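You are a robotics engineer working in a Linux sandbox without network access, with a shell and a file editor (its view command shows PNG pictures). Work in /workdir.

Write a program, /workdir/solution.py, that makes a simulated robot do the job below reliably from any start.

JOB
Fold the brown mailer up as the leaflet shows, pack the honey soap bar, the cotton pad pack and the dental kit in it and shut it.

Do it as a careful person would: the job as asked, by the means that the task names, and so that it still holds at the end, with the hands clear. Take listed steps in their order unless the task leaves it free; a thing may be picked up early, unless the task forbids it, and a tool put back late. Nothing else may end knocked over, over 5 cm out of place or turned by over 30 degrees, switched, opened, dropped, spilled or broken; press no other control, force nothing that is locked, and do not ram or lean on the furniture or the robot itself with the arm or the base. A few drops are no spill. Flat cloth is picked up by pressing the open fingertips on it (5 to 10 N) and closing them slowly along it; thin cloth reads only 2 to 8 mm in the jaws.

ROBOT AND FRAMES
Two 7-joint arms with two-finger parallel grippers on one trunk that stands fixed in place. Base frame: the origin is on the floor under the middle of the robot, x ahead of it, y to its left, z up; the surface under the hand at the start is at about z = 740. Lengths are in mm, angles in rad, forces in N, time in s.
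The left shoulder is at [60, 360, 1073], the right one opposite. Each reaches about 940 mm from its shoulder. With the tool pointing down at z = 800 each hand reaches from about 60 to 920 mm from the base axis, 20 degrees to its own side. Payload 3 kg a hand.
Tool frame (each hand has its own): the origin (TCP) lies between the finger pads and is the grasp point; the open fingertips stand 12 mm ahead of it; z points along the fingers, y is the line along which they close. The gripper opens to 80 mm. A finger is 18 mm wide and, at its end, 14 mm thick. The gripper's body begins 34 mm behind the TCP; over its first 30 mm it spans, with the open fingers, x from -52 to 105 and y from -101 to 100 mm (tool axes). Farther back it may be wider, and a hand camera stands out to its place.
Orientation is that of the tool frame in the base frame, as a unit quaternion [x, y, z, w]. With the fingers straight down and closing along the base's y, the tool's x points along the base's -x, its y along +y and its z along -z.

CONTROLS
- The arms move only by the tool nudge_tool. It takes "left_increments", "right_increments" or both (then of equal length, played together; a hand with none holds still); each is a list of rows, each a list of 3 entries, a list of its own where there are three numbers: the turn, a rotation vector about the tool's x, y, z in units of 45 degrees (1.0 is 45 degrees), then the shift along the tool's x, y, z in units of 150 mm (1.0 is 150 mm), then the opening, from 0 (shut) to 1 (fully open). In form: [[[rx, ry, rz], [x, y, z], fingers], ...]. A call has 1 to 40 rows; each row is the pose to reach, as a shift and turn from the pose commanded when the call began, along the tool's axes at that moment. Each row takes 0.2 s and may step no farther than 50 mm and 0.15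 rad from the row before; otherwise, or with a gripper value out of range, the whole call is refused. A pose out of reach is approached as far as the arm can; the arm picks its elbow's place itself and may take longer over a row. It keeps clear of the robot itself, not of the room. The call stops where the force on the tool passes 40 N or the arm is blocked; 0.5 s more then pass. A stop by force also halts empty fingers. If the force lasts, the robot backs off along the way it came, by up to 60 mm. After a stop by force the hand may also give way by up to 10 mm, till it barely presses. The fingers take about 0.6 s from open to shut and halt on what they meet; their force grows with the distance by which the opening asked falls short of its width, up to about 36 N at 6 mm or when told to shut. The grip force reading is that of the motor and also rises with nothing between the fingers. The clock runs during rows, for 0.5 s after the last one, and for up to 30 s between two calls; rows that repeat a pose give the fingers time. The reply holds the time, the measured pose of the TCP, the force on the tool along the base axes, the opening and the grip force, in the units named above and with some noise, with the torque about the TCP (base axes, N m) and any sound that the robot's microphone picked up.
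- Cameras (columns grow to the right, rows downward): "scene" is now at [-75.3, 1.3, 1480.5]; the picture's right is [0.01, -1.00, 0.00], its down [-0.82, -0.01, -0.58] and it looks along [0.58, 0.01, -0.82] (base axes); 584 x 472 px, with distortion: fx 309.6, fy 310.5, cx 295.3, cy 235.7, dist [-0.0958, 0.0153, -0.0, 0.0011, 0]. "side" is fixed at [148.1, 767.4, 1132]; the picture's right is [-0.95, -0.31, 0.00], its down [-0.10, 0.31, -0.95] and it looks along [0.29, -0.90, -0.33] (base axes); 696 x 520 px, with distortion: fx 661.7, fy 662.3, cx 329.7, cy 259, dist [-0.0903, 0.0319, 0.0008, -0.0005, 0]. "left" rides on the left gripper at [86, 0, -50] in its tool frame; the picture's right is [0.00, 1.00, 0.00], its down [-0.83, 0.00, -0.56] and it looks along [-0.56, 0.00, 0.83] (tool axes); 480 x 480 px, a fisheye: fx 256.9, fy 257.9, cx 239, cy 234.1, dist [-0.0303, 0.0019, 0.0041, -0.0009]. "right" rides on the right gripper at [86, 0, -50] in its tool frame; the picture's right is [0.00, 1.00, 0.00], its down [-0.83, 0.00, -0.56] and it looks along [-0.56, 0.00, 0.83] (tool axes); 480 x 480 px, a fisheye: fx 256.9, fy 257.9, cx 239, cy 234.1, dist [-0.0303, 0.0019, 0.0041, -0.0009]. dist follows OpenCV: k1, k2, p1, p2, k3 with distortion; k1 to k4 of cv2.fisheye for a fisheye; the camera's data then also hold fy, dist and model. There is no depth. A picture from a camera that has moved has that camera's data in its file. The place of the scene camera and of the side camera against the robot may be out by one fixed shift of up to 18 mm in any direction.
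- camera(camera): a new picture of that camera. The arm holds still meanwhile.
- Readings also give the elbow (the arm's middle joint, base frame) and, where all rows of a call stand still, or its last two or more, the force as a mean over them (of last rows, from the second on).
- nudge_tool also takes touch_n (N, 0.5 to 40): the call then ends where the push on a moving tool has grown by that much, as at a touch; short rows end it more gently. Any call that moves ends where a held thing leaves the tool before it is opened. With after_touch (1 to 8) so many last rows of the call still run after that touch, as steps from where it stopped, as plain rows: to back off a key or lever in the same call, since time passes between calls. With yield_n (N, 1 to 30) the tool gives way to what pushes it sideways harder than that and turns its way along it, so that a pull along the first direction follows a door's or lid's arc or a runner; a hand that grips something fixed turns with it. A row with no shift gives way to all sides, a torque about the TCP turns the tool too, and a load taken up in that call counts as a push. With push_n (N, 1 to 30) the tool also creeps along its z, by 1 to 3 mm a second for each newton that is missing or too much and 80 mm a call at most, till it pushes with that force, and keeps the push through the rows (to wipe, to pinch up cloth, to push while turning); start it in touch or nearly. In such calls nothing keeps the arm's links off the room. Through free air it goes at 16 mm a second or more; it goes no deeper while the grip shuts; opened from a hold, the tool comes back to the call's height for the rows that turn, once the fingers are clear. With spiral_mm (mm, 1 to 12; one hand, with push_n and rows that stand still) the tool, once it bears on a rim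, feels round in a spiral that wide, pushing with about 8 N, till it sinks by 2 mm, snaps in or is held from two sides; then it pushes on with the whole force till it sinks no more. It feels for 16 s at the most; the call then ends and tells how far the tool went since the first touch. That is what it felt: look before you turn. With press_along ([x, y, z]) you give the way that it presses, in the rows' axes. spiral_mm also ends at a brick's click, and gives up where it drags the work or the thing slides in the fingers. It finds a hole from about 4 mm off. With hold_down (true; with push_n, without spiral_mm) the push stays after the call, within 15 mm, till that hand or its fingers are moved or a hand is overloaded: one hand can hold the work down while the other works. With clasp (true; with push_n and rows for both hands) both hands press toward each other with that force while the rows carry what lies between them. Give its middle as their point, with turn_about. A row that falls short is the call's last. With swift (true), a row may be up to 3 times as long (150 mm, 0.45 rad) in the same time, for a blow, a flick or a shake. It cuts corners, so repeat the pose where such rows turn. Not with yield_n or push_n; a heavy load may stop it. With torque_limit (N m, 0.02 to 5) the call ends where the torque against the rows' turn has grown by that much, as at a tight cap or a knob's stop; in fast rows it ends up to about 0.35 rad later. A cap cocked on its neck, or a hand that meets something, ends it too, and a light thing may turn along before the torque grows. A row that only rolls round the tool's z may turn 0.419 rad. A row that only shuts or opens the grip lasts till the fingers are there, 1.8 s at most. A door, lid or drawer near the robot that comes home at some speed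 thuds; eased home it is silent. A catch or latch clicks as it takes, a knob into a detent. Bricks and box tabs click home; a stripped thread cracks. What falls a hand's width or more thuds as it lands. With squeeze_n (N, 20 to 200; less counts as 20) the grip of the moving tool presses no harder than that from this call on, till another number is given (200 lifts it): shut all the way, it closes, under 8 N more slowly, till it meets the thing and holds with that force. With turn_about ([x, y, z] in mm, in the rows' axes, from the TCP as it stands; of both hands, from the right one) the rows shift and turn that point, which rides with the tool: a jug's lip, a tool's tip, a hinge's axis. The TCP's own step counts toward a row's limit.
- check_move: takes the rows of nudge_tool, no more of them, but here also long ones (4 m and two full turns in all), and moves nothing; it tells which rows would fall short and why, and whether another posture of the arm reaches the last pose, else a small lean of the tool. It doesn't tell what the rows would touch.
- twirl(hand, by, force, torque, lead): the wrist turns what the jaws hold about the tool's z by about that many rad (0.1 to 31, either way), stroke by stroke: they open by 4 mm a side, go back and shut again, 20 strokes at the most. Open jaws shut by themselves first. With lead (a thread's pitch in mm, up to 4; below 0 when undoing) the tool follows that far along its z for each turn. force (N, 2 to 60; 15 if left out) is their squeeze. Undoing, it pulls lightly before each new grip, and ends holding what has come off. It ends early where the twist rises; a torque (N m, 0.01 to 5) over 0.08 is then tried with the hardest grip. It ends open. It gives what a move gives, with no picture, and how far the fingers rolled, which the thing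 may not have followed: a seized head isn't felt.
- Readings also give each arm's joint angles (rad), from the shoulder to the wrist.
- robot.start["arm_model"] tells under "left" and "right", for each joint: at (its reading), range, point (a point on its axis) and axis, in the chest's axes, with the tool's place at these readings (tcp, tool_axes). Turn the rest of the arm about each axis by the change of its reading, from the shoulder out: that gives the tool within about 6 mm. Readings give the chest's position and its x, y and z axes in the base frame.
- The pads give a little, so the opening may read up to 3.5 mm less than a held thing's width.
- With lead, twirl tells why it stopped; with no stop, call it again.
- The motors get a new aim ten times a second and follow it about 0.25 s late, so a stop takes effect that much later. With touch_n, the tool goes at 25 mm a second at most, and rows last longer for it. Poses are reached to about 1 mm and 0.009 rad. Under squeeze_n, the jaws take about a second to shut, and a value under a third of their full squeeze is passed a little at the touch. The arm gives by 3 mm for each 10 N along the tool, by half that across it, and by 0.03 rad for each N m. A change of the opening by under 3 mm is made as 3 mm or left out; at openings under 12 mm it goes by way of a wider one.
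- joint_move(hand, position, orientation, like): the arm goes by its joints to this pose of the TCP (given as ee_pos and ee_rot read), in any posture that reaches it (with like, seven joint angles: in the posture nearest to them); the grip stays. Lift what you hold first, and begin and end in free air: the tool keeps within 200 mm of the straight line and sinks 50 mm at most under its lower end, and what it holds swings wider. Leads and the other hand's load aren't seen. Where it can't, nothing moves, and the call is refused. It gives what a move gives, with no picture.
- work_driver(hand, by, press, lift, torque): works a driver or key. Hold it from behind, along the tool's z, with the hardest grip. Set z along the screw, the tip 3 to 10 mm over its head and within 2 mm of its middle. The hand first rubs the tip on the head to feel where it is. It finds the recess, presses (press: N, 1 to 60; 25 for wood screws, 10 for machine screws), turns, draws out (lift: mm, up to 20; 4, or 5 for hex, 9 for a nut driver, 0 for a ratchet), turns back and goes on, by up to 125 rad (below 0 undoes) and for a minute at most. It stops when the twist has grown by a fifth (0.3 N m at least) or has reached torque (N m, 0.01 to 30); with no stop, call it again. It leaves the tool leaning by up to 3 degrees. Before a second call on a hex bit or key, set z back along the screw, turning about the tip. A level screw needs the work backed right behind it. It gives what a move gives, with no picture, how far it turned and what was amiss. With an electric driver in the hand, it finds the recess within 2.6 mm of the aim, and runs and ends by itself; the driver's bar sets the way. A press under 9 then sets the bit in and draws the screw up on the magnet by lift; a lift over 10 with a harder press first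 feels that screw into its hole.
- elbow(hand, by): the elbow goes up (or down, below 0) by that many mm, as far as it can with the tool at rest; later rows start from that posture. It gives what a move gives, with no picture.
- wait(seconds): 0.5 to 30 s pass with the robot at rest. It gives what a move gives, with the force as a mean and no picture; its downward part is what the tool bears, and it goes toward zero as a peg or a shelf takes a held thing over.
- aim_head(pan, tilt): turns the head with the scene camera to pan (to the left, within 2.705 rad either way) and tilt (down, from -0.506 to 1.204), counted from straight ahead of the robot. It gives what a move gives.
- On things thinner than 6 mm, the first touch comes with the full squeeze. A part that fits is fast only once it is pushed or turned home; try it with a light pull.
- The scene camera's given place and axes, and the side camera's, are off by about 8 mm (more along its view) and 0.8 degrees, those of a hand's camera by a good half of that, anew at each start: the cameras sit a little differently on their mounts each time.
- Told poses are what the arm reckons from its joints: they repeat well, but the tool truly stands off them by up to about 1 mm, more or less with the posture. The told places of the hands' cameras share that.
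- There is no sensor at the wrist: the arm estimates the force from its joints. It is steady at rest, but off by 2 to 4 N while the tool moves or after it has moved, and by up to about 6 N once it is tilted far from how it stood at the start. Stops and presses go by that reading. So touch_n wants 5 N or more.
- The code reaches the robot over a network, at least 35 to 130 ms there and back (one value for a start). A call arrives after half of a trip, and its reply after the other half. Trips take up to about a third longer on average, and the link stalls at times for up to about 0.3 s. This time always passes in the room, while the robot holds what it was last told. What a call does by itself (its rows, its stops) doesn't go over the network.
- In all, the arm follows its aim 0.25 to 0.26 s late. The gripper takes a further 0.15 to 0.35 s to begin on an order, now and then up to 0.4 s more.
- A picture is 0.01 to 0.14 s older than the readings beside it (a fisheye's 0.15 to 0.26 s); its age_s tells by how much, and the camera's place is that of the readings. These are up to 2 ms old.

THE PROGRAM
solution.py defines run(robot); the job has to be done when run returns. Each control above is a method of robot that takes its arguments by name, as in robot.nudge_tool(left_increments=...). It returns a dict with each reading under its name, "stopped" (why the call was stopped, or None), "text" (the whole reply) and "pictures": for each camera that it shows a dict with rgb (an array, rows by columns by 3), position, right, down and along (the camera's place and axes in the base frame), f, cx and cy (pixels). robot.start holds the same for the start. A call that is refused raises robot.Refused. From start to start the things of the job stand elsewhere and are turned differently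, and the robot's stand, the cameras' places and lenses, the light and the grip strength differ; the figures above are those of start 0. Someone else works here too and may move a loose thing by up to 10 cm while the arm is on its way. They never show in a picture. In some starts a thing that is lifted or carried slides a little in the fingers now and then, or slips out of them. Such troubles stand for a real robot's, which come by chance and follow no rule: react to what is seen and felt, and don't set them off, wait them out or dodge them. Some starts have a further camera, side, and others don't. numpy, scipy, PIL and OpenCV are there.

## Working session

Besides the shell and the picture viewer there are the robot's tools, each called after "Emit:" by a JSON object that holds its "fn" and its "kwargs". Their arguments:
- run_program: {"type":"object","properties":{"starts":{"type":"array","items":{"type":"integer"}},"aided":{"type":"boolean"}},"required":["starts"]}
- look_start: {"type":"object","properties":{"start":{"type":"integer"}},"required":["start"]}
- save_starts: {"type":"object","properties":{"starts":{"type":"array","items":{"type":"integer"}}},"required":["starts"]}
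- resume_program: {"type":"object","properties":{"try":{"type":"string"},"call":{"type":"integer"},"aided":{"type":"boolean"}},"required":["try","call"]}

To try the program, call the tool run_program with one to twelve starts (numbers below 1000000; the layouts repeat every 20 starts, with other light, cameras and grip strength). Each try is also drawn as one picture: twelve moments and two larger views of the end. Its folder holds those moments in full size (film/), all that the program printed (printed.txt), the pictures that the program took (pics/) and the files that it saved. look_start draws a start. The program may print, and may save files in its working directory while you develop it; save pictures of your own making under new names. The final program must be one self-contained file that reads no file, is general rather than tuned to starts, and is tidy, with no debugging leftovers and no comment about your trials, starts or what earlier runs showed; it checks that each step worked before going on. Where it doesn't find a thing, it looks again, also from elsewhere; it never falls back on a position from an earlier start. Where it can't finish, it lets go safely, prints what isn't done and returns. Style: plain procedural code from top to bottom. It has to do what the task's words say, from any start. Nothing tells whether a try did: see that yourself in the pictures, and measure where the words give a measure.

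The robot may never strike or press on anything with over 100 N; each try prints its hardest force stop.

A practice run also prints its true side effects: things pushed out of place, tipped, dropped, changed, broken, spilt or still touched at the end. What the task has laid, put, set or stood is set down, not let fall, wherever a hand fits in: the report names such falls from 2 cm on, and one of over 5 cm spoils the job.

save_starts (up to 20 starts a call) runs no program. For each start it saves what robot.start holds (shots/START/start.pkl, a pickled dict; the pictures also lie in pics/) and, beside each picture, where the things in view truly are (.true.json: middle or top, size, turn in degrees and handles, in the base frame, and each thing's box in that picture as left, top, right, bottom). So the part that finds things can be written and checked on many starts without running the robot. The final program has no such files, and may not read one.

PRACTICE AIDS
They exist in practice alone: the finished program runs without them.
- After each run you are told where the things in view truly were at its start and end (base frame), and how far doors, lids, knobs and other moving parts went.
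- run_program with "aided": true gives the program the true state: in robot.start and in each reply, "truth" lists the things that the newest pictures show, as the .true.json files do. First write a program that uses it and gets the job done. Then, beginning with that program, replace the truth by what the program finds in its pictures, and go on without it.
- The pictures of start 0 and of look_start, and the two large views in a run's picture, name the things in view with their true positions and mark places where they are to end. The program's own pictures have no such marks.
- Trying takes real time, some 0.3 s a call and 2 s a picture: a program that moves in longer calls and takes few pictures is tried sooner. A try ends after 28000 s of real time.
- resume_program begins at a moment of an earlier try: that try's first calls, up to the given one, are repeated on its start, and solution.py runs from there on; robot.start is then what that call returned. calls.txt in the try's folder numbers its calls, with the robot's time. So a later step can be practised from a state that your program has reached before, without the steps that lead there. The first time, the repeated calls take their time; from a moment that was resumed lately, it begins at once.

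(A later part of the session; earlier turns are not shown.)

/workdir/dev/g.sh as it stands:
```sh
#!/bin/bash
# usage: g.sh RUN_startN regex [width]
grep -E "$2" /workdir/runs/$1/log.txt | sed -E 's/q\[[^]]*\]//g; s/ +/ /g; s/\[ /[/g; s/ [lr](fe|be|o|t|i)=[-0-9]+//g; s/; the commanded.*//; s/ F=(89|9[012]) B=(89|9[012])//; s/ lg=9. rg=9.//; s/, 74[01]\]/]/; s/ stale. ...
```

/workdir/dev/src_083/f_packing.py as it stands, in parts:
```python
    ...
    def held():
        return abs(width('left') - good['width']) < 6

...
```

```bash
cd /workdir && dev/g.sh 088_start173 "pack" 210 | sed -E 's/pack_goods:[0-9]+//' | head -80; echo; dev/g.sh 088_start187 "pack" 210 | sed -E 's/pack_goods:[0-9]+//' | tail -18
```

```text
196 t554 pack:1450 L=-42 T=52 M[439, -129] y-86 t0 
197 t556 take_good:1426 pack:1451 |l [-350 55 124] F[0 0 0] w79 L=-42 T=52 M[439, -129] y-86 t0 
199 t558 take_good:1426 pack:1451 |l [-350 54 53] F[0 1 0] w79 L=-42 T=52 M[439, -129] y-86 t0 
201 t560 take_good:1426 pack:1451 |l [-350 54 28] F[0 0 0] w79 L=-42 T=52 M[439, -129] y-86 t0 
202 t562 take_good:1427 pack:1451 |l [-350 54 13] F[0 0 1] w79 L=-42 T=52 M[439, -129] y-86 t0 
204 t565 set_fingers:277 take_good:1434 pack:1451 |l [-350 54 13] F[0 0 1] w66 L=-42 T=52 M[439, -129] y-86 t0 
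205 t567 pack:1457 |l [-335 44 131] F[-1 1 1] w62 L=-42 T=52 M[439, -129] y-86 t0 !! row 8 (left hand): the held thing left the tool
206 t570 pack:1465 |l [-349 58 49] F[0 0 0] w14.0 L=-42 T=52 M[439, -129] y-86 t0 !! row 11 (left hand):  passed its limit at 40 N (the readings are from after the stop)
## Broken off (pack the honey soap bar): row 11 (left hand):  passed its limit at 40 N (the readings are from after the stop)
## LOOK15 c213 t580 pack the honey soap bar: L=-42 T=52 M[439, -129] y-86 t0 err[1.4 -0.1]y0.1 q 0.95 soap[-344 56 26]y68t90 pad[-394 109 12]y45t0 kit[-445 164 12]y39t0
214 t584 pack:1450 L=-42 T=52 M[439, -129] y-86 t0 
215 t586 take_good:1426 pack:1451 |l [-356 63 149] F[0 0 0] w78 L=-42 T=52 M[439, -129] y-86 t0 
217 t588 take_good:1426 pack:1451 |l [-357 62 80] F[0 0 1] w78 L=-42 T=52 M[439, -129] y-86 t0 
219 t590 take_good:1426 pack:1451 |l [-357 62 54] F[0 1 0] w78 L=-42 T=52 M[439, -129] y-86 t0 
220 t592 take_good:1427 pack:1451 |l [-356 62 39] F[-1 0 1] w78 L=-42 T=52 M[439, -129] y-86 t0 
222 t595 set_fingers:277 take_good:1434 pack:1451 |l [-356 62 39] F[-1 0 1] w66 L=-42 T=52 M[439, -129] y-86 t0 
223 t602 pack:1457 |l [-33 12 90] F[0 0 0] w66 L=-42 T=52 M[439, -129] y-86 t0 
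224 t604 pack:1460 |l [-33 11 63] F[1 -1 0] w66 L=-42 T=52 M[439, -129] y-86 t0 
225 t606 pack:1468 |l [-32 18 43] F[1 0 0] w66 L=-42 T=52 M[440, -129] y-86 t0 !! row 8 (left hand):  changed by as much as was asked
226 t608 set_down:1445 pack:1469 |l [-33 18 43] F[1 0 0] w66 L=-42 T=52 M[440, -129] y-86 t0 !! row 3 (left hand):  changed by as much as was asked
227 t610 set_fingers:277 set_down:1447 pack:1469 |l [-33 18 43] F[1 0 0] w72 L=-42 T=52 M[440, -130] y-86 t0 
228 t612 set_down:1448 pack:1469 |l [-33 11 135] F[1 0 0] w72 L=-42 T=52 M[440, -130] y-86 t0 
## LOOK19 c232 t616 pack the honey soap bar: L=-42 T=52 M[440, -130] y-86 t0 err[1. -0.7]y0.1 q 0.95 soap[-35 29 25]y1t90 pad[-395 108 12]y45t0 kit[-446 163 12]y39t0
good cotton pad pack 3 [0.4 -2.1 0.3] (array([520.4, 269.9, 754.3, 139.5]), 58.0)
good cotton pad pack 3 [0.4 -2.1 0.3] (array([520.4, 269.9, 754.3, 139.5]), 58.0)
233 t620 pack:1450 L=-42 T=52 M[440, -130] y-86 t0 
good cotton pad pack 3 [0.4 -2.1 0.3] (array([520.4, 269.9, 754.3, 139.5]), 58.0)
234 t622 take_good:1426 pack:1451 |l [-404 120 126] F[-1 -1 0] w80 L=-42 T=52 M[440, -130] y-86 t0 
good cotton pad pack 1 [-0.2 -1.2 0.1] (array([519.8, 270.8, 754.1, 139.1]), 58.0)
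236 t624 take_good:1426 pack:1451 |l [-405 119 56] F[0 0 1] w80 L=-42 T=52 M[440, -130] y-86 t0 
good cotton pad pack 1 [0.4 -0.7 0.1] (array([520.4, 271.3, 754.1, 139.2]), 58.0)
238 t627 take_good:1426 pack:1451 |l [-405 119 30] F[0 0 1] w80 L=-42 T=52 M[440, -130] y-86 t0 
239 t628 take_good:1427 pack:1451 |l [-405 119 16] F[0 -1 0] w80 L=-42 T=52 M[440, -130] y-86 t0 
good cotton pad pack 1 [1.2 0.4 -0.3] (array([521.2, 272.4, 753.7, 139. ]), 58.0)
241 t632 set_fingers:277 take_good:1434 pack:1451 |l [-405 119 16] F[0 -1 0] w56 L=-42 T=52 M[440, -130] y-86 t0 
242 t640 pack:1457 |l [36 11 90] F[1 1 0] w56 L=-42 T=52 M[440, -130] y-86 t0 
243 t642 pack:1460 |l [35 11 63] F[0 1 0] w56 L=-42 T=52 M[440, -130] y-86 t0 
244 t643 pack:1468 |l [35 14 54] F[1 1 2] w56 L=-42 T=52 M[440, -130] y-86 t0 !! row 5 (left hand):  changed by as much as was asked
245 t644 set_down:1445 pack:1469 |l [35 15 54] F[0 1 2] w56 L=-42 T=52 M[440, -130] y-86 t0 !! row 4 (left hand):  changed by as much as was asked
246 t646 set_fingers:277 set_down:1447 pack:1469 |l [35 13 55] F[1 0 3] w64 L=-42 T=52 M[440, -130] y-86 t0 
247 t649 set_down:1448 pack:1469 |l [34 11 134] F[0 1 0] w64 L=-42 T=52 M[440, -130] y-86 t0 
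## LOOK23 c251 t652 pack the cotton pad pack: L=-42 T=52 M[440, -130] y-86 t0 err[0.9 -0.6]y0.0 q 0.95 soap[-40 29 25]y2t90 pad[38 24 11]y0t0 kit[-446 163 12]y39t0
good cotton pad pack 3 [0.3 -2.4 1.3] (array([467.3, -168.4, 754.3, 93. ]), 58.0)
252 t657 pack:1450 L=-42 T=52 M[440, -130] y-86 t0 
253 t659 take_good:1426 pack:1451 |l [-472 140 122] F[-1 2 0] w54 L=-42 T=52 M[440, -130] y-86 t0 
255 t661 take_good:1426 pack:1451 |l [-475 139 52] F[-1 0 0] w52 L=-42 T=52 M[440, -130] y-86 t0 
257 t663 take_good:1426 pack:1451 |l [-475 140 26] F[1 0 0] w52 L=-42 T=52 M[440, -130] y-86 t0 
258 t665 take_good:1427 pack:1451 |l [-475 140 12] F[1 0 0] w52 L=-42 T=52 M[440, -130] y-86 t0 
260 t668 set_fingers:277 take_good:1434 pack:1451 |l [-475 140 12] F[0 0 0] w27 L=-42 T=52 M[440, -130] y-86 t0 
261 t674 pack:1457 |l [-39 -14 105] F[-1 -1 1] w27 L=-42 T=52 M[440, -130] y-86 t0 
262 t676 pack:1460 |l [-38 -14 79] F[0 0 0] w27 L=-42 T=52 M[440, -130] y-86 t0 
263 t678 pack:1468 |l [-38 -15 52] F[1 0 0] w27 L=-42 T=52 M[440, -130] y-86 t0 
264 t680 set_down:1445 pack:1469 |l [-38 -10 41] F[0 0 0] w27 L=-42 T=52 M[440, -130] y-86 t0 
265 t682 set_fingers:277 set_down:1447 pack:1469 |l [-38 -10 41] F[0 0 0] w34 L=-42 T=52 M[439, -130] y-86 t0 
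266 t685 set_down:1448 pack:1469 |l [-38 -14 150] F[0 0 1] w34 L=-42 T=52 M[439, -130] y-86 t0 
## LOOK27 c270 t688 pack the dental kit: L=-42 T=52 M[439, -130] y-86 t0 err[0.9 -0.1]y0.1 q 0.95 soap[-40 29 25]y2t90 pad[38 28 11]y1t0 kit[-4 -9 11]y1t0
good cotton pad pack 3 [1.1 -1.7 1.1] (array([471.1, -167.7, 754.1, 91.8]), 58.0)
## The mailer is folded, packed and shut.

241 t648 set_down:1448 pack:1469 |l [35 11 135] F[-1 2 2] w64 L=-43 T=52 M[498, -235] y-85 t0 
## LOOK20 c245 t652 pack the cotton pad pack: L=-43 T=52 M[498, -235] y-85 t0 err[1.6 0.1]y-0.4 q 0.96 soap[-36 26 12]y0t0 pad[40 28 11]y-1t0 kit[-320 -15 12]y63t0
good cotton pad pack 3 [0.4 -2.5 1.6] (array([529.4, -274.5, 754.6, 93.1]), 58.0)
257 t678 pack:1450 L=-43 T=52 M[439, -248] y-86 t0 
258 t684 take_good:1426 pack:1451 |l [-310 75 123] F[0 3 1] w52 L=-43 T=52 M[439, -248] y-86 t0 
260 t686 take_good:1426 pack:1451 |l [-313 74 54] F[0 1 1] w52 L=-43 T=52 M[439, -248] y-86 t0 
262 t688 take_good:1426 pack:1451 |l [-313 74 28] F[1 3 1] w52 L=-43 T=52 M[439, -248] y-86 t0 
263 t689 take_good:1427 pack:1451 |l [-312 74 14] F[0 2 1] w52 L=-43 T=52 M[439, -248] y-86 t0 
265 t693 set_fingers:277 take_good:1434 pack:1451 |l [-312 74 14] F[0 2 1] w27 L=-43 T=52 M[439, -248] y-86 t0 
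266 t700 pack:1457 |l [-37 -14 106] F[1 1 2] w27 L=-43 T=52 M[439, -248] y-86 t0 
267 t702 pack:1460 |l [-38 -14 78] F[1 0 0] w27 L=-43 T=52 M[439, -248] y-86 t0 
268 t704 pack:1468 |l [-37 -15 52] F[0 0 0] w27 L=-43 T=52 M[439, -248] y-86 t0 
269 t706 set_down:1445 pack:1469 |l [-37 -9 41] F[-2 1 1] w27 L=-43 T=52 M[440, -248] y-86 t0 
270 t708 set_fingers:277 set_down:1447 pack:1469 |l [-37 -9 41] F[-2 0 1] w34 L=-43 T=52 M[439, -248] y-86 t0 
271 t711 set_down:1448 pack:1469 |l [-38 -14 151] F[0 0 0] w34 L=-43 T=52 M[439, -248] y-86 t0 
## LOOK25 c275 t714 pack the dental kit: L=-43 T=52 M[439, -248] y-86 t0 err[1.6 0.8]y0.5 q 0.98 soap[-36 27 12]y0t0 pad[39 28 11]y0t0 kit[-5 -26 17]y-3t90
good cotton pad pack 3 [1.1 -2.5 1.6] (array([471.1, -287.5, 754.6, 93.4]), 58.0)
## The mailer is folded, packed and shut.
```

```bash
cd /workdir
cat dev/src/c2_looking.py
```

```text
# ---------------------------------------------------------------- looking at the mailer

FOLD_RANGE = {'front': (0, 100), 'back': (0, 100), 'lid': (-70, 95), 'tuck': (-10, 125), 'ear': (-8, 130),
              'wall': (0, 91), 'top': (-5, 105), 'inner': (-5, 115), 'wing': (-8, 130)}


def mailer_state(folds):
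    x, y, yaw = S['place']
    return np.array([x, y, S['table'] + HALF, yaw, 0, 0, *(folds[name] for name in FOLDS)], float)


def shift_to_fit(state, views, steps):
    """Slide and turn the mailer's model, step by step, to where it covers most card."""
    best = coverage(MAILER, panel_poses(MAILER, state), views)
    for step in steps:
        for _ in range(12):
            others = [state + sign * step * size * np.eye(len(state))[index]
                      for index, size in ((0, 1), (1, 1), (3, 0.4)) for sign in (-1, 1)]
            scores = [coverage(MAILER, panel_poses(MAILER, other), views) for other in others]
            if max(scores) <= best:
                break
            state, best = others[np.argmax(scores)], max(scores)
    return state, best


def fit_mailer(views, outcomes):
    """Fit the mailer's place and folds, starting from what the last step may have made of them, or nothing."""
    guesses = [mailer_state({**S['fold'], **outcome}) for outcome in (*outcomes, {})]
    state, _ = max((shift_to_fit(guess, views, (24, 8, 3)) for guess in guesses), key=lambda fit: fit[1])
    likely = state.copy()
    hidden = [f'{hand} {part}' for hand in S['locked'] for part in ('front ear', 'back ear', 'top', 'inner')]
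    leeway = np.array([20, 20, 0.01, 10, 0.01, 0.01] + [0.01 if name in hidden else 8 for name in FOLDS])
    limits = np.array([FOLD_RANGE[name.split()[-1]] for name in FOLDS])
    for reaches in ((8, 5, 3), (5, 3, 3, 2)):
        for index, (name, (low, high)) in enumerate(zip(FOLDS, limits), 6):
            now = state[index]
            angles = [now, *(now + 7 * np.arange(np.ceil((low - now) / 7), (high - now) / 7))]
            state[index] = 90 if name in hidden else scan_fold(state, index, angles, likely[index], views)
        state, found = refine(MAILER, state, leeway, views, reaches)
        state[6:] = np.clip(state[6:], *limits.T)
    return state, found


def views_from(vantage):
    try:
        move({hand: parked(hand, vantage) for hand in HANDS})
    except Stopped:
        withdraw()
    return [shoot(camera) for camera in ('scene', *HANDS)]


def look(outcomes=()):
    """Bring the mailer's place and folds up to date, looking from elsewhere where the model fits badly."""
    for vantage in VANTAGES:
        S['views'] = views_from(vantage)
        state, found = fit_mailer(S['views'], outcomes)
        if found > 0.55:
            S['place'] = state[[0, 1, 3]]
            S['fold'].update(zip(FOLDS, state[6:]))
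        if found > 0.8:
            return
    if found <= 0.65:
        raise Unfinished('make out the mailer')


def tint_at(points, views):
    """The commonest tint at these points; in a hand's camera, only above its own fingers."""
    tints = []
    for view in views:
        pixels = project(view, points)
        tints.append(sample(view['tint'], pixels[(pixels[:, 1] < 280) | (view['name'] == 'scene')]))
    return commonest(np.vstack(tints))


def survey():
    """Find the flat mailer, learn from it how the cameras sit on their mounts, and map the table."""
    points, leeway = map_points(), np.array([30, 30, 2, 10] + [0.01] * (2 + len(FOLDS)))
    for head in (None, (0., 0.9), (-0.45, 0.9), (0.45, 0.9)):
        move({hand: (np.array([420, -SIDE[hand] * 440, 1050.]), parked(hand)[1], 80) for hand in HANDS})
        if head:
            S['robot'].aim_head(pan=head[0], tilt=head[1])
        S['mount'], S['table tint'] = {camera: np.zeros(6) for camera in ('scene', *HANDS)}, {}
        views = [shoot('scene')]
        S['table tint']['scene'] = tint_at(points[np.all(abs(points[..., :2] - (650, 0)) < (250, 550), axis=2)], views)
        state, match = find_flat(MAILER, views, HALF)
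        if match < 0.4:
            continue
        S['place'] = state[[0, 1, 3]]
        map_table(views[0])
        S['place'] = (state[:3] + rz(state[3]) @ (0, 50, 0)) * (1, 1, 0)
        for vantage in SURVEY_VANTAGES:
            move({hand: parked(hand, vantage) for hand in HANDS})
            views += [shoot(hand) for hand in HANDS]
        around = abs(np.linalg.norm(points - mailer_frame()[0], axis=2) - 320) < 90
        bare = around & (np.minimum(S['inside'], S['clear']) > 20)
        for hand in HANDS:
            S['table tint'][hand] = tint_at(points[bare], [view for view in views if view['name'] == hand])
        state, _ = shift_to_fit(state, views[1:], (24, 8, 3))
        state, found = refine(MAILER, state, leeway, views, (12, 8, 5, 3, 3, 2, 2, 2), calibrate=True)
        if found > 0.7:
            S['place'], S['table'] = state[[0, 1, 3]], state[2] - HALF
            return map_table(views[0])
    raise Unfinished('find the mailer')


# ---------------------------------------------------------------- looking for the goods

def find_good(name, views, expected=None):
    """Fit one of the goods, lying flat or on its long side. The tray's rim and shade hide its lowest 4 mm."""
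    length, breadth, height = GOODS[name]
    guesses = [(expected['model'], expected['state'], expected['width'], 0.1)] if expected else []
    for across, up, favour in ((breadth, height, 0.), (height, breadth, -0.2)):
        model = good_model(name, length, across, up - 4)
        state, match = find_flat(model, views, 8 + model['half'], S['inside'] > 10)
        if match > (0.17 if len(views) > 1 else 0.35):
            guesses += [(model, state + (0, 0, 0, turn, 0, 0), across if name == KIT else length, favour)
                        for turn in (0, 90)]
    good, best = None, 0.15
    for model, guess, grip, favour in guesses:
        state, found = refine(model, guess, np.array([10, 10, 0.7, 10, 0.01, 0.01]), views, (12, 8, 5, 3, 2))
        if found + favour > best:
            good = {'model': model, 'state': state, 'top': state[:3] + model['half'] * Z, 'width': grip}
            best = found + favour
    return good


def seek_good(name):
    for vantage in (None, *VANTAGES[1:], VANTAGES[0]):
        if vantage:
            S['views'] = views_from(vantage)
        for views in (S['views'], *([view] for view in S['views'])):
            good = find_good(name, views)
            if good:
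                return good
    raise Unfinished(f'find the {name}')
```

```bash
cd /workdir && for r in runs/088_start* runs/084_start* runs/080_start* runs/083_start12[027] runs/078_start*; do grep -E "LOOK.*pack the dental kit" $r/log.txt | tail -1 | sed -E "s/.*(err\[[^]]*\]).* q [0-9. ]*/$(basename $r) \1 /"; done
```

```text
088_start173 err[ 0.9 -0.1] soap[-40  29  25]y2t90 pad[38 28 11]y1t0 kit[-4 -9 11]y1t0
088_start174 err[0.4 0.2] soap[-35  32  12]y1t0 pad[37 31 11]y0t0 kit[-5 -8 11]y1t0
088_start184 err[ 0.7 -0.1] soap[-39  30  12]y1t0 pad[38 31 11]y0t0 kit[-4 -8 11]y1t0
088_start185 err[ 0.8 -0.3] soap[-40  30  12]y1t0 pad[36 31 11]y-1t0 kit[ -5 -10  11]y1t0
088_start186 err[0.5 1.2] soap[-40  33  13]y1t0 pad[36 32 12]y0t0 kit[-1 -8 12]y1t0
088_start187 err[1.6 0.8] soap[-36  27  12]y0t0 pad[39 28 11]y0t0 kit[ -5 -26  17]y-3t90
088_start188 err[ 1.3 -0.8] soap[-36  31  13]y1t0 pad[39 31 12]y0t0 kit[-4 -9 12]y0t0
088_start194 err[ 0.8 -0.6] soap[-38  28  13]y1t0 pad[37 30 12]y0t0 kit[-7 -9 12]y2t0
084_start140 err[1.7 0.5] soap[-37  30  12]y1t0 pad[39 30 11]y0t0 kit[-6 -9 11]y1t0
084_start142 err[0.2 1.1] soap[-41  32  11]y1t0 pad[36 33 10]y0t0 kit[-3 -7 10]y1t0
084_start143 err[ 1.3 -0.3] soap[-37  28  12]y1t0 pad[38 29 11]y1t0 kit[-4 -9 11]y1t0
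084_start146 err[ 1.4 -1.7] soap[-37  30  12]y1t0 pad[37 28 11]y0t0 kit[ -5 -11  11]y1t0
084_start147 err[ 0.1 -0.5] soap[-39  31  12]y1t0 pad[37 30 11]y1t0 kit[-6 -9 11]y2t0
084_start148 err[ 1.  -0.4] soap[-35  32  13]y0t0 pad[38 32 12]y0t0 kit[-4 -9 12]y0t0
084_start150 err[-0.8 -0.2] soap[-38  33  12]y0t0 pad[38 32 11]y0t0 kit[ -5 -10  11]y0t0
084_start151 err[1.1 0.1] soap[-40  32  12]y0t0 pad[36 32 11]y-1t0 kit[-5 -9 11]y0t0
084_start152 err[0.1 0.5] soap[-40  30  12]y1t0 pad[36 32 11]y0t0 kit[-5 -9 11]y1t0
084_start156 err[-0.1 -0.1] soap[-35  31  12]y0t0 pad[37 30 11]y1t0 kit[-4 -9 11]y0t0
084_start157 err[0.6 0.5] soap[-34  29  12]y0t0 pad[38 30 11]y0t0 kit[-6 -8 11]y1t0
084_start159 err[2.  0.9] soap[-37  31  12]y1t0 pad[39 31 11]y1t0 kit[-4 -7 11]y1t0
080_start82 err[1.7 0.6] soap[-37  32  12]y1t0 pad[39 32 11]y1t0 kit[-3 -7 11]y0t0
080_start83 err[-0.1  0.5] soap[-37  32  12]y1t0 pad[38 31 11]y-1t0 kit[-8 -8 11]y0t0
080_start84 err[0.4 0.1] soap[-35  32  12]y0t0 pad[39 31 11]y-1t0 kit[-4 -9 11]y0t0
080_start88 err[-0.1 -0.8] soap[-34  32  12]y-1t0 pad[42 30 11]y0t0 kit[-4 -9 11]y0t0
080_start92 err[0.3 0.2] soap[-38  31  12]y1t0 pad[38 30 11]y0t0 kit[ -4 -10  11]y0t0
080_start94 err[1.4 0.5] soap[-33  28  13]y1t0 pad[42 31 12]y1t0 kit[-5 -8 12]y2t0
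080_start95 err[1.1 1.4] soap[-37  32  12]y1t0 pad[37 32 11]y-1t0 kit[-5 -8 11]y0t0
080_start96 err[ 0.6 -0.7] soap[-38  29  12]y1t0 pad[37 28 11]y0t0 kit[ -6 -10  11]y0t0
080_start97 err[0.7 0.2] soap[-37  31  12]y1t0 pad[38 30 11]y0t0 kit[-4 -8 11]y1t0
080_start98 err[1.3 0.3] soap[-35  29  12]y1t0 pad[40 30 11]y0t0 kit[-6 -9 11]y2t0
080_start99 err[ 0.8 -0.5] soap[-36  31  13]y1t0 pad[38 31 12]y0t0 kit[-5 -8 12]y0t0
083_start120 err[1.3 0.1] soap[-39  30  12]y1t0 pad[37 29 11]y1t0 kit[-3 -9 11]y1t0
083_start122 err[ 1.1 -1.1] soap[-36  31  12]y1t0 pad[38 31 11]y0t0 kit[ -6 -10  11]y0t0
083_start127 err[-0.3  0.1] soap[-39  30  12]y2t0 pad[36 31 11]y1t0 kit[-6 -8 11]y1t0
078_start60 err[0.6 0. ] soap[-38  30  12]y2t0 pad[38 31 11]y0t0 kit[-5 -9 11]y1t0
078_start61 err[ 0.6 -0.1] soap[-40  32  12]y0t0 pad[36 32 11]y-1t0 kit[ -4 -10  11]y0t0
078_start62 err[0.5 1. ] soap[-41  31  11]y1t0 pad[37 32 10]y1t0 kit[-4 -6 10]y2t0
078_start64 err[-0.2 -0.3] soap[-36  31  12]y0t0 pad[39 31 11]y0t0 kit[ -8 -11  11]y0t0
078_start65 err[0.7 1.5] soap[-38  31  12]y1t0 pad[37 32 11]y0t0 kit[-5 -8 11]y1t0
078_start66 err[-0.6 -0.2] soap[-37  31  12]y0t0 pad[38 30 11]y0t0 kit[-8 -8 11]y1t0
078_start70 err[ 1.7 -0.6] soap[-37  28  12]y0t0 pad[38 28 11]y0t0 kit[ -3 -10  11]y0t0
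078_start71 err[ 0.8 -0.1] soap[-38  32  12]y0t0 pad[37 31 11]y0t0 kit[-4 -8 11]y1t0
078_start73 err[ 2.1 -0.2] soap[-37  33  12]y1t0 pad[38 32 11]y-1t0 kit[ -3 -10  11]y0t0
078_start76 err[1.9 0.8] soap[-34  31  12]y-1t0 pad[39 31 11]y-1t0 kit[  3 -19  11]y6t0
```

```bash
cd /workdir && for s in 136 137 138; do echo "== $s"; grep -E "^##" runs/083_start$s/log.txt | grep -E "pack|lid|tuck|Not|inject|INJ" | sed -E 's/ +/ /g; s/\[ /[/g; s/ [lr](fe|be|o|t|i)=[-0-9]+//g; s/ F=(89|9[012]) B=(89|9[012])//; s/err.* q [0-9.]*//' | cut -c1-200; done; cat dev/_inj.py; sed -n 1,60p dev/model.py
```

```text
== 136
## SURVEY M[506, -288, 741] y-90 t0 err[0.1 -0. ]y-0.1 z740.3 slide [0. 0. 0.]
## LOOK11 c193 t534 bend the lid back: L=-42 T=52 M[430, -290, 741] y-86 t0  soap[-452 58 13]y-87t0 pad[-370 48 12]y86t0 kit[-296 38 12]y80t0
## LOOK15 c213 t572 pack the honey soap bar: L=-42 T=52 M[430, -290, 741] y-86 t0  soap[-35 32 12]y1t0 pad[-370 48 12]y86t0 kit[-296 38 12]y80t0
## LOOK19 c232 t608 pack the cotton pad pack: L=-42 T=52 M[430, -289, 741] y-86 t0  soap[-39 32 12]y1t0 pad[38 32 11]y0t0 kit[-295 38 12]y80t0
## Broken off (pack the dental kit): INJECTED drop.
## LOOK23 c250 t642 pack the dental kit: L=-42 T=52 M[430, -289, 741] y-86 t0  soap[-39 32 12]y1t0 pad[38 32 11]y0t0 kit[-4 -14 11]y2t0
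## LOOK27 c296 t786 raise the lid: L=5 T=69 lg=92 rg=93 M[410, -157, 741] y-85 t0  soap[-39 22 12]y2t0 pad[39 26 11]y-1t0 kit[-4 -14 11]y2t0
## LOOK28 c317 t833 put the tuck flap in: L=85 T=94 lg=92 rg=93 M[406, -157, 741] y-85 t0  soap[-39 23 12]y2t0 pad[41 26 11]y-1t0 kit[-3 -13 11]y2t0
## LOOK29 c325 t856 press the lid home: L=92 T=88 lg=92 rg=93 M[406, -157, 741] y-85 t0  soap[-39 23 12]y1t0 pad[41 26 11]y-1t0 kit[-3 -13 11]y2t0
## The mailer is folded, packed and shut.
== 137
## SURVEY M[493, -246, 741] y-80 t0 err[-0.9 -0.8]y-0.5 z740.0 slide [0. 0. 0.]
## LOOK12 c218 t610 bend the lid back: L=-42 T=52 M[481, -204, 741] y-88 t0  soap[-372 141 13]y23t0 pad[-353 60 12]y17t0 kit[-336 -11 12]y11t0
## Broken off (pack the honey soap bar): INJECTED drop.
## LOOK16 c238 t648 pack the honey soap bar: L=-42 T=52 M[481, -204, 741] y-88 t0  soap[-36 23 12]y0t0 pad[-353 60 12]y17t0 kit[-336 -11 12]y11t0
## LOOK20 c257 t686 pack the cotton pad pack: L=-42 T=52 M[481, -204, 741] y-88 t0  soap[-41 23 12]y0t0 pad[35 31 11]y0t0 kit[-336 -11 12]y11t0
## LOOK24 c276 t721 pack the dental kit: L=-41 T=52 M[479, -204, 741] y-88 t0  soap[-41 24 12]y0t0 pad[35 32 11]y0t0 kit[-7 -27 17]y-4t90
## LOOK28 c322 t870 raise the lid: L=4 T=68 lg=92 rg=92 M[428, -122, 741] y-86 t0  soap[-43 27 12]y1t0 pad[34 15 11]y0t0 kit[-8 -26 17]y-5t90
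## LOOK29 c343 t920 put the tuck flap in: L=85 T=94 lg=92 rg=92 M[423, -122, 741] y-86 t0  soap[-43 27 12]y0t0 pad[34 16 11]y0t0 kit[-8 -26 17]y-6t90
## LOOK30 c351 t944 press the lid home: L=92 T=88 lg=92 rg=92 M[423, -122, 741] y-86 t0  soap[-43 27 12]y0t0 pad[34 16 11]y0t0 kit[-8 -26 17]y-6t90
## The mailer is folded, packed and shut.
== 138
## SURVEY M[505, -161, 741] y-86 t0 err[0.4 0.2]y0.2 z740.2 slide [0. 0. 0.]
## DROP planned ('cotton pad pack', (-70, -10))
## LOOK11 c195 t550 bend the lid back: L=-42 T=52 M[439, -179, 741] y-86 t0  soap[-369 87 13]y-13t0 pad[-335 163 12]y-20t0 kit[-307 231 12]y-26t0
## LOOK15 c215 t589 pack the honey soap bar: L=-42 T=52 M[439, -179, 741] y-86 t0  soap[-33 29 12]y0t0 pad[-335 163 12]y-20t0 kit[-307 231 12]y-26t0
## Broken off (pack the cotton pad pack): INJECTED drop.
## LOOK19 c233 t621 pack the cotton pad pack: L=-42 T=52 M[439, -179, 741] y-86 t0  soap[-33 29 12]y0t0 pad[-32 14 29]y-1t0 kit[-307 231 12]y-26t0
## good cotton pad pack 3 [4.6 -6.1 -16.3] (array([455.6, -152.1, 754.7, 90.8]), 58.0)
## LOOK23 c252 t658 pack the dental kit: L=-42 T=52 M[441, -179, 741] y-86 t0  soap[-33 31 12]y4t0 pad[-27 -1 23]y4t35 kit[-1 -33 17]y13t90
## good cotton pad pack 3 [0.5 -4.2 -10.2] (array([438.5, -156.2, 754.8, 95.9]), 58.0)
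## LOOK27 c298 t806 raise the lid: L=5 T=68 lg=94 rg=91 M[432, -118, 741] y-86 t0  soap[-36 28 12]y1t0 pad[-30 -6 23]y1t35 kit[-2 -38 17]y10t90
## LOOK28 c319 t853 put the tuck flap in: L=76 T=100 lg=94 rg=91 M[427, -119, 741] y-86 t0  soap[-36 28 12]y1t0 pad[-30 -6 23]y1t35 kit[-2 -38 17]y9t90
## LOOK29 c327 t876 press the lid home: L=77 T=100 lg=94 rg=91 M[427, -119, 741] y-86 t0  soap[-36 28 12]y1t0 pad[-30 -6 23]y1t35 kit[-2 -38 17]y9t90
## LOOK30 c335 t898 press the lid home: L=78 T=99 lg=94 rg=91 M[426, -119, 741] y-87 t0  soap[-37 28 12]y2t0 pad[-30 -5 23]y2t35 kit[-1 -37 17]y10t90
## LOOK31 c343 t920 press the lid home: L=78 T=99 lg=94 rg=91 M[426, -119, 741] y-87 t0  soap[-37 28 12]y2t0 pad[-30 -6 23]y2t35 kit[-1 -38 17]y9t90
## Not done: press the lid home, and the steps after it.


DROPS = {(471, -48): (SOAP, (-130, -20)), (452, -193): (SOAP, (-95, -10)), (430, -127): (PADS, (-135, -10)),
         (459, -182): (KIT, (-165, -20)), (509, -188): (KIT, (-95, -10)), (506, -288): (KIT, (0, 0)),
         (493, -246): (SOAP, (0, 0)), (505, -161): (PADS, (-70, -10)), (499, -199): (SOAP, None)}
_plain_move, _plain_survey = move, survey


def survey():
    _plain_survey()
    LOG['drop'] = next((v for k, v in DROPS.items() if np.linalg.norm(S['place'][:2] - k) < 4), None)
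    say('DROP planned', LOG['drop'])


def move(ways, step=45., **options):
    drop = LOG.get('drop')
    if drop and S['carrying'] and step == 30 and drop[0] in LOG['what'][-1]:
        LOG['drop'], way = None, ways['left']
        if drop[1] is None:
            way = way[:2]
        else:
            way = way[:3] + [(way[3][0] + mailer_frame()[1] @ (*drop[1], 0), *way[3][1:])]
        _plain_move({'left': way}, step)
        S['carrying'] = False
        set_fingers('left', 80)
        raise Stopped('INJECTED drop')
    return _plain_move(ways, step, **options)
import numpy as np, cv2
from scipy.spatial.transform import Rotation as Rot
def rot(a,d): return Rot.from_rotvec(np.asarray(a,float)*np.radians(d)).as_matrix()
def rect(x0,x1,y0,y1): return [(x0,y0),(x1,y0),(x1,y1),(x0,y1)]
PAN={'M':(None,None,None,rect(-98,98,-57.5,57.5)),
 'F':('M',(0,-57.5),(0,-1),rect(-95,95,-122.5,-57.5)),'B':('M',(0,57.5),(0,1),rect(-95,95,57.5,122.4)),
 'L':('B',(0,122.4),(0,1),rect(-87,87,122.4,234)),'T':('L',(0,234),(0,1),[(-81,234),(81,234),(81,275),(75,287),(63,292.5),(-63,292.5),(-75,287),(-81,275)])}
for s,n in ((-1,'l'),(1,'r')):
    m=lambda P,t=1:[(s*x,t*y) for x,y in P]
    ear=[(95,60),(148,60),(148,103),(123,120),(95,121)]
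    PAN[n+'fe']=('F',(s*95,0),(s,0),m(ear,-1)); PAN[n+'be']=('B',(s*95,0),(s,0),m(ear))
    PAN[n+'o']=('M',(s*98.3,0),(s,0),m(rect(98.3,163.3,-58,58))); PAN[n+'t']=(n+'o',(s*163.3,0),(s,0),m(rect(163.3,170.1,-56,56)))
    PAN[n+'i']=(n+'t',(s*170.1,0),(s,0),m([(170.1,-54),(232,-51),(232,51),(170.1,54)]))
    PAN[n+'w']=('L',(s*87,0),(s,0),m([(87,125),(106,131),(123,141),(135,156),(141,173),(141,207),(87,227)]))
def frames(A):
    T={'M':(np.eye(3),np.zeros(3))}
    for k,(par,hp,u,_) in PAN.items():
        if par is None: continue
        Q=rot(np.cross([u[0],u[1],0],[0,0,1]),A.get(k,0)); h=np.array([hp[0],hp[1],1.5]); R,t=T[par]
        T[k]=(R@Q,R@(h-Q@h)+t)
    return T
def fill(P,d=3):
    P=np.array(P,np.float32); o=[]
    for a,b in zip(P,np.roll(P,-1,0)):
        n=int(np.linalg.norm(b-a)/1.5)+1; o+=[a+(b-a)*i/n for i in range(n)]
    for x in np.arange(P[:,0].min(),P[:,0].max(),d):
        for y in np.arange(P[:,1].min(),P[:,1].max(),d):
            if cv2.pointPolygonTest(P,(float(x),float(y)),False)>0: o.append((x,y))
    o=np.array(o); return np.c_[o,np.full(len(o),1.5)]
PTS={k:fill(v[3]) for k,v in PAN.items()}
def points(A):
    return {k:PTS[k]@R.T+t for k,(R,t) in frames(A).items()}
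def sbox(p,lo,hi):
    d=np.maximum(lo-p,p-hi); return np.linalg.norm(np.maximum(d,0),axis=1)+np.minimum(d.max(1),0)
def handsdf(p,g):
    o={}; z=p[:,2]; n=len(p); c=lambda *a:np.column_stack([np.broadcast_to(v,n) for v in a])
    t=np.interp(z,[-34,-5,12],[27,15,13]); w=np.interp(z,[-34,12],[10.5,9])
    o['f+']=sbox(p,c(-w,g/2,-34),c(w,g/2+t,12)); o['f-']=sbox(p,c(-w,-g/2-t,-34),c(w,-g/2,12))
    b=np.interp(z,[-80,-34],[32,20]); o['body']=sbox(p,c(-b,-101,-100),c(b,101,-34))
    o['bbox']=sbox(p,c(-52,-16,-88),c(-20,16,-50)); o['cam']=np.minimum(sbox(p,c(75,-12,-88),c(105,12,-50)),sbox(p,c(0,-12,-100),c(90,12,-80)))
    o['wrist']=np.maximum(np.hypot(p[:,0],p[:,1])-48,np.maximum(z+100,-300-z))
    return o
TABLE=np.array([(x,y,0.) for x in range(-450,451,6) for y in range(-350,400,6)])
def clear(A,p,R,g,lim=8):
    """p,R: TCP in the box frame"""
    out=[]; Q=points(A); Q['table']=TABLE
    for k,q in Q.items():
        for part,d in handsdf((q-p)@R,g).items():
            m=d.min()-(0 if k=='table' else 1.5)
            if m<lim: out.append(f'{part}/{k} {m:.0f}')
    return ', '.join(out)
def touch(A,key,p,R,g,lo=0,hi=180):
    """least angle of one panel at which it is clear of the hand, searched down from hi"""
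    for a in np.arange(hi,lo-1,-2):
        Rr,t=frames({**A,key:a})[key]
        if min(d.min() for d in handsdf((PTS[key]@Rr.T+t-p)@R,g).values())<1.5: return a+2
    return None
```

```bash
cd /workdir && cat dev/src/d_plan.py; cat dev/t_shut.py; grep -n "def good_model" -A16 dev/src/c1_fitting.py
```

```text
# ---------------------------------------------------------------- room on the table

def filled(*parts):
    """Points that cover rectangles of the mailer's frame, each given as (half width, front, back)."""
    return np.array([(x, y) for half, front, back in parts for x in np.linspace(-half, half, int(half / 12) + 2)
                     for y in np.linspace(front, back, int((back - front) / 24) + 2)])


FLAT_OUTLINE = filled((235, -58, 58), (148, -122, 207), (81, 207, 292))
WALLED_OUTLINE = filled((235, -58, 58), (148, -80, 207), (81, 207, 292))
OPEN_OUTLINE = filled((235, -58, 58), (148, -80, 170))
BOX_OUTLINE = filled((102, -60, 60), (90, 60, 110))
OPEN_BOX_OUTLINE = filled((102, -60, 60), (142, 70, 135))
PICKING_ROOM = filled((180, -60, 150), (130, 150, 230)) - (45, 0)

# For each stage of the work: the best place, how far from the table's edge the mailer's middle has to be,
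# what has to be free round it, and where the left wrist gets farthest from its shoulder.
STAGES = {'swing': ((455, -165), 35, WALLED_OUTLINE, (-141, 201, 312)),
          'sides': ((490, -165), 95, OPEN_OUTLINE, (-141, 100, 240)),
          'packing': ((445, -130), 85, PICKING_ROOM, (-34, 20, 250)),
          'lid': ((445, -115), 85, BOX_OUTLINE, (34, 130, 385))}


def signed_distance(mask):
    inner, outer = (cv2.distanceTransform(np.uint8(m), cv2.DIST_L2, 5) for m in (mask, ~mask))
    return (inner - outer) * MAP_STEP


def map_table(view):
    """Find the table's top and all that stands on it but the mailer."""
    points = map_points()
    tint = sample(view['tint'], project(view, points))
    glaring = tint[..., 2] > np.log(248)
    tint = cv2.GaussianBlur(np.nan_to_num(tint - S['table tint']['scene'], nan=1.), (0, 0), 0.8)
    bare = (abs(tint[..., 0]) < 0.09) & (abs(tint[..., 1]) < 0.12) & (abs(tint[..., 2] + 0.25) < 0.6) & ~glaring
    _, labels, stats, _ = cv2.connectedComponentsWithStats(
        cv2.morphologyEx(np.uint8(bare), cv2.MORPH_OPEN, np.ones((5, 5))))
    areas = stats[1:, cv2.CC_STAT_AREA]
    large = np.isin(labels, 1 + np.flatnonzero(areas > 0.2 * areas.max()))
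    top = np.zeros(bare.shape, np.uint8)
    cv2.fillConvexPoly(top, cv2.convexHull(cv2.findNonZero(np.uint8(large))), 1)
    S['inside'] = signed_distance(top > 0)
    mailer = np.zeros(bare.shape, np.uint8)
    mailer[cells(spread(S['place'][None], FLAT_OUTLINE)[0])] = 1
    card = (signed_distance(mailer == 0) < 35) & (tint[..., 1] < 0.2)
    things = ~bare & ~card & (S['inside'] > 12)
    S['clear'] = signed_distance(cv2.morphologyEx(np.uint8(things), cv2.MORPH_OPEN, np.ones((3, 3))) == 0)
    S['picking hand'] = np.full(bare.shape, np.inf)


def spread(places, points):
    """Where points of the mailer's frame lie on the table, for each of these places."""
    (c, s), (x, y) = cos_sin(places[:, 2:]), np.asarray(points, float)[:, :2].T
    return np.dstack([places[:, :1] + c * x - s * y, places[:, 1:2] + s * x + c * y])


def cells(points):
    return tuple(np.clip(np.rint((points[..., k] - axis[0]) / MAP_STEP).astype(int), 0, len(axis) - 1)
                 for k, axis in enumerate((MAP_X, MAP_Y)))


def shortfall(kind, places, points, margin):
    """By how much the points fail to lie `margin` inside the table's edge, or clear of things or of a hand."""
    return np.maximum(margin - S[kind][cells(spread(places, points))].min(axis=1), 0)


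def place_costs(stage):
    """Places for the mailer, the last being where it is now, and how badly each suits this stage."""
    ideal, from_edge, outline, wrist = STAGES[stage]
    places = np.array([(x, y, yaw) for x in range(380, 601, 10) for y in range(-360, -59, 10)
                       for yaw in (-96, -91, -86, -81, -76)], float)
    places = np.vstack([places, [*S['place'][:2], wrap(S['place'][2], -90)]])
    reach = np.hypot(np.linalg.norm(spread(places, [wrist])[:, 0] - SHOULDER['left'], axis=1),
                     S['table'] + wrist[2] - SHOULDER_HEIGHT)
    cost = (np.linalg.norm(places[:, :2] - ideal, axis=1) / 8 + abs(places[:, 2] + 86) / 2
            + np.maximum(reach - 735, 0) + np.maximum(ideal[0] - 30 - places[:, 0], 0) / 2
            + shortfall('inside', places, [(0, 0)], from_edge)
            + shortfall('clear', places, outline, 20) * (0.3 if stage == 'packing' else 1)
            + shortfall('clear', places, BOX_OUTLINE, 20)
            + shortfall('picking hand', places, OPEN_BOX_OUTLINE, 20) * (2 if stage == 'packing' else 0))
    return places, cost


def best_place(stage):
    places, cost = place_costs(stage)
    return places[-1 if cost[-1] < cost.min() + 3 else np.argmin(cost)]


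def well_placed(stage):
    _, cost = place_costs(stage)
    return cost[-1] < cost.min() + 12


def route(start, goal, outline):
    """Places from start to goal, by way of the detour that keeps the mailer clear of other things."""
    goal = np.array([*goal[:2], start[2] + wrap(goal[2] - start[2])])
    parts = int(np.clip(abs(goal[2] - start[2]) / 8, 4, 12))
    best = None
    for x in range(-120, 121, 30):
        for y in range(-120, 121, 30):
            for share in (0.5, 0.1, 0.9):
                halfway = np.array([*(start[:2] + goal[:2]) / 2 + (x, y), start[2] + share * (goal[2] - start[2])])
                way = np.array(between([start, halfway, goal], parts))
                cost = (np.hypot(x, y) / 30 + abs(share - 0.5) + shortfall('clear', way, outline, 12).mean() * 2
                        + shortfall('inside', way, [(0, 0)], 35).max())
                if best is None or cost < best[0]:
                    best = cost, way
    return best[1]
import re,sys,glob,subprocess
for run in sys.argv[1:]:
    L=open(f'/workdir/runs/{run}/log.txt').read().split('\n')
    st={}
    out=[]
    for l in L:
        for k,v in re.findall(r' ([LT])=(-?\d+)',l): st[k]=int(v)
        m=re.search(r'M\[ *(\d+), *(-?\d+)',l)
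        if m: st['x']=int(m.group(1))
        if 'shut_lid' in l and not l.startswith('##'):
            w=re.findall(r' w(\d+)',l)
            f=re.findall(r'F\[([^\]]*)\]',l)
            out.append(f"{st.get('L')}/{st.get('T')}@{st.get('x')}"+(' TOUCH' if 'TOUCH' in l or 'as much' in l else ''))
    print(run, ' '.join(out[:17]))
26:def good_model(name, length, breadth, height):
27-    corners = mirrored([(length / 2, -breadth / 2), (length / 2, breadth / 2)])
28-    return build_model(name, {name: (None, (0, 0), (0, 1), corners)}, height / 2, 4)
29-
30-
31-MAILER = build_model('mailer', PANELS, HALF, 7)
32-FOLDS = list(PANELS)[1:]
33-
34-
35-def panel_poses(model, state):
36-    poses, folds = {}, iter(state[6:])
37-    for name, (parent, crease, away, _) in model['panels'].items():
38-        if parent is None:
39-            poses[name] = rz(state[3]) @ ry(state[4]) @ rx(state[5]), state[:3]
40-        else:
41-            (turn, origin), crease = poses[parent], np.array([*crease, 0.])
42-            bend = turned_by(next(folds) * np.array([away[1], -away[0], 0.]))
```

```bash
cd /workdir && sed -n 1,60p dev/kin.py; cat dev/t_arms.py | head -60; cat dev/dry.py | head -80
```

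```text
import numpy as np, pickle
from scipy.spatial.transform import Rotation as Rot
M=pickle.load(open('/workdir/shots/0/start.pkl','rb'))['arm_model']
def rot(a,t):
    K=np.array([[0,-a[2],a[1]],[a[2],0,-a[0]],[-a[1],a[0],0]]); return np.eye(3)+np.sin(t)*K+(1-np.cos(t))*K@K
class Arm:
    def __init__(s,h):
        m=M[h]; s.h=h; s.at=np.array(m['at']); s.lo,s.hi=np.array(m['range']).T
        s.pt=np.array(m['point'])+[0,0,1073]; s.ax=np.array(m['axis']); s.ax/=np.linalg.norm(s.ax,axis=1)[:,None]
        s.tcp=np.array(m['tcp'])+[0,0,1073]; s.R=np.array(m['tool_axes']).T
    def fk(s,q):
        R=np.eye(3); t=np.zeros(3); P=[];A=[];T=[]
        for i in range(7):
            p=R@s.pt[i]+t; a=R@s.ax[i]; P.append(p);A.append(a)
            Q=rot(a,q[i]-s.at[i]); R=Q@R; t=Q@(t-p)+p; T.append((R,t))
        return R@s.tcp+t,R@s.R,np.array(P),np.array(A)
    def ik(s,p,R,q,it=40,pull=0.15):
        q=q.copy(); mid=(s.lo+s.hi)/2; half=(s.hi-s.lo)/2
        for k in range(it):
            x,Rx,P,A=s.fk(q); e=np.r_[(p-x)/300,Rot.from_matrix(R@Rx.T).as_rotvec()]
            J=np.vstack([np.cross(A,x-P).T/300,A.T]); Ji=J.T@np.linalg.inv(J@J.T+1e-4*np.eye(6))
            u=(q-mid)/half; g=-u**7*3-np.array([0,0,.3*q[2],0,0,0,0])
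            dq=Ji@e+(np.eye(7)-Ji@J)@g*pull*(k<it-4)
            q=np.clip(q+dq*min(1,0.3/(abs(dq).max()+1e-9)),s.lo,s.hi)
        x,Rx,_,_=s.fk(q)
        return q,np.linalg.norm(p-x)+300*Rot.from_matrix(R@Rx.T).magnitude()
    def margin(s,q): return np.minimum(q-s.lo,s.hi-q)
    def solve(s,p,R):
        best=None
        for q7 in (-2.8,-0.8,1.2):
            q=s.at.copy(); q[6]=q7
            q,e=s.ik(p,R,q)
            sc=s.margin(q).min()-e
            if best is None or sc>best[0]: best=(sc,q,e)
        return best[1:]
ARM={h:Arm(h) for h in ('left','right')}
exec(open('/workdir/dev/vt.py').read())
from kin import ARM, Rot
LAY=[(403,-194,-76),(409,-166,-62),(403,-296,-85),(557,-254,-83),(509,-272,-71),(519,-173,-116),(553,-140,-65),(587,-199,142),(452,-193,-95),(530,-153,-162),(471,-48,-88),(511,-179,-110),(475,-120,143),(430,-127,-110),(459,-182,-101),(509,-188,-111),(506,-288,-90),(493,-246,-80),(505,-161,-86),(499,-199,-103)]
def ik(a,p,R,q):
    for k in range(12):
        x,Rx,P,A=a.fk(q); e=np.r_[(p-x)/300,Rot.from_matrix(R@Rx.T).as_rotvec()]
        J=np.vstack([np.cross(A,x-P).T/300,A.T]); dq=J.T@np.linalg.solve(J@J.T+1e-4*np.eye(6),e)
        q=np.clip(q+dq*min(1,0.3/(abs(dq).max()+1e-9)),a.lo,a.hi)
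        if abs(dq).max()<0.01: break
    return q
def follow(h,q,poses):
    out=[]
    for p in poses:
        for r in rows_through({h:[p]},45)[h]: q=ik(ARM[h],*r[:2],q)
        S['aim'][h]=p; out.append(q)
    return out
def pts(h,q):
    x,R,P,A=ARM[h].fk(q); k=[P[1],P[2],P[3],P[4],P[6],x-100*R[:,2]]
    return np.array([a+(b-a)*t for a,b in zip(k,k[1:]) for t in np.linspace(0,1,8)])
def gap(ql,qr):
    d=np.linalg.norm(pts('left',ql)[:,None]-pts('right',qr)[None],axis=2); i=np.unravel_index(d.argmin(),d.shape); return d.min(),i[0]//8,i[1]//8
if __name__=='__main__':
  print(np.round(ARM['left'].fk(ARM['left'].at)[2]))
  for n,pl in enumerate(LAY):
    reset(); S['place']=np.array(pl,float); folder=folding_hand(); holder=OTHER[folder]; line=f"{n} {pl} {folder[0]} d{np.linalg.norm(spread(S['place'][None],[(0,-135)])[0,0]-SHOULDER[holder]):.0f}"
    for of in (0,1):
      for oh in (0,1):
        S['aim']={h:parked(h) for h in HANDS}
        q={}
        for h,o in ((folder,of),(holder,oh)):
            q[h]=np.array(POSTURES[h][o])
            for _ in range(4): q[h]=ik(ARM[h],*parked(h)[:2],q[h])
        brace = leaning(rz(-np.clip(wrap(S['place'][2]) + 75, 0, 25) * (holder == 'right')) @ Y, 30); up=leaning(-Y)
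        qh=follow(holder,q[holder],[at((0,27,150),brace,70),at((0,27,8),brace,70)])[-1]
        qs=follow(folder,q[folder],[at((0,-100,120),up,0),at((0,-139,12),up,0),at((0,-117,43),up,0),at((0,-100,58),up,0),at((0,-70,55),leaning(-Y,15),0),at((0,-35,48),leaning(-Y,25),0),at((0,-115,95),leaning(-Y,8),0)])
        g=[gap(*((a,qh) if folder=='left' else (qh,a))) for a in qs]; m=min(g)
        line+=f" | f{of}h{oh} {m[0]:.0f}({m[1]}{m[2]})@{g.index(m)}"+(f" [{g[2][0]:.0f}]" if n==6 else '')
    print(line)
"""dry run: records the rows of all steps with nominal fold angles"""
import sys; sys.path[:0]=['/workdir','/workdir/dev']
import numpy as np, glob
src=''.join(open(f).read() for f in sorted(glob.glob('/workdir/dev/src/*.py')))
G={}; exec(src,G); S=G['S']
REC=[]; cur=['']
def move(ways,step=45.,**o):
    rows=G['rows_through']({h:w if isinstance(w,list) else [w] for h,w in ways.items()},step)
    fn=sys._getframe(1).f_code.co_name
    for i in range(len(next(iter(rows.values())))):
        S['aim'].update({h:rows[h][i] for h in rows}); REC.append((cur[0],fn,dict(S['aim']),S['place'].copy(),dict(S['fold']),list(rows)))
    return False
W={'w':3}
G.update(move=move,wait=lambda s:None,touch_down=lambda h,r:move({h:G['shifted'](h,(0,0,-5))}),hold_down=lambda h,p,s=0:move({h:G['shifted'](h,(0,0,-11))}),
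 width=lambda h:W['w'],give=lambda h:np.array([0,-3.5,0]),measured=lambda h:S['aim'][h][:2],look_at_good=lambda n:None,
 route=lambda a,b,o:G['between']([a,[b[0],b[1],a[2]+G['wrap'](b[2]-a[2])]],8))
def play(start,places,goods):
    REC.clear(); G['best_place']=lambda s:np.array(places[s],float)
    S.update(place=np.array(start,float),table=740.,fold=dict.fromkeys(G['PANELS'],0.),clicks=0,locked=set(),carrying=False,goods={n:np.array(g,float) for n,g in zip(G['GOODS'],goods)})
    S['aim']={h:G['parked'](h) for h in G['HANDS']}; f=S['fold']
    def do(name,after={},/,**k):
        cur[0]=name+' '+' '.join(v.split()[-1] for v in k.values()); G[name](*k.values(),0); S['table']=740.; f.update(after); G['park']()
    do('fold_front_wall',{'front':69})
    if abs(G['wrap'](start[2]+90))>40: do('turn_mailer')
    do('fold_back_wall',{'back':66})
    for h in ('right','left'): do('fold_ears',{h+' front ear':94,h+' back ear':94},hand=h)
    for h in ('right','left'):
        do('crease_side',{h+' wall':30},hand=h); do('fold_side',{h+' wall':90,h+' top':82,h+' inner':97,'front':87,'back':87},hand=h); S['locked'].add(h)
    do('bend_lid_back',{'lid':-41,'tuck':55})
    for n in G['GOODS']:
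        W['w']=G['GOODS'][n][n==G['KIT']]; do('pack',name=n)
    W['w']=3
    do('move_mailer',stage='lid')
    for h in ('right','left'): do('fold_wing',{h+' wing':93},hand=h)
    do('raise_lid',{'lid':-7,'tuck':69}); do('shut_lid',{'lid':86,'tuck':92}); do('press_lid')
    return list(REC)
CASES={18:((505,-161,-86),dict(swing=(450,-170,-86),sides=(490,-170,-86),packing=(440,-140,-86),lid=(440,-120,-86)),[(500,195,753,-99),(578,167,752,-106),(648,143,752,-112)]),
 2:((403,-296,-85),dict(swing=(430,-270,-86),sides=(490,-260,-86),packing=(420,-230,-86),lid=(440,-130,-86)),[(520,83,753,-85),(439,83,752,-90),(360,83,752,-90)]),
 7:((587,-199,142),dict(swing=(450,-230,-86),sides=(510,-230,-86),packing=(450,-200,-86),lid=(450,-120,-86)),[(510,235,753,-20),(482,159,752,-20),(455,85,752,-20)])}
```

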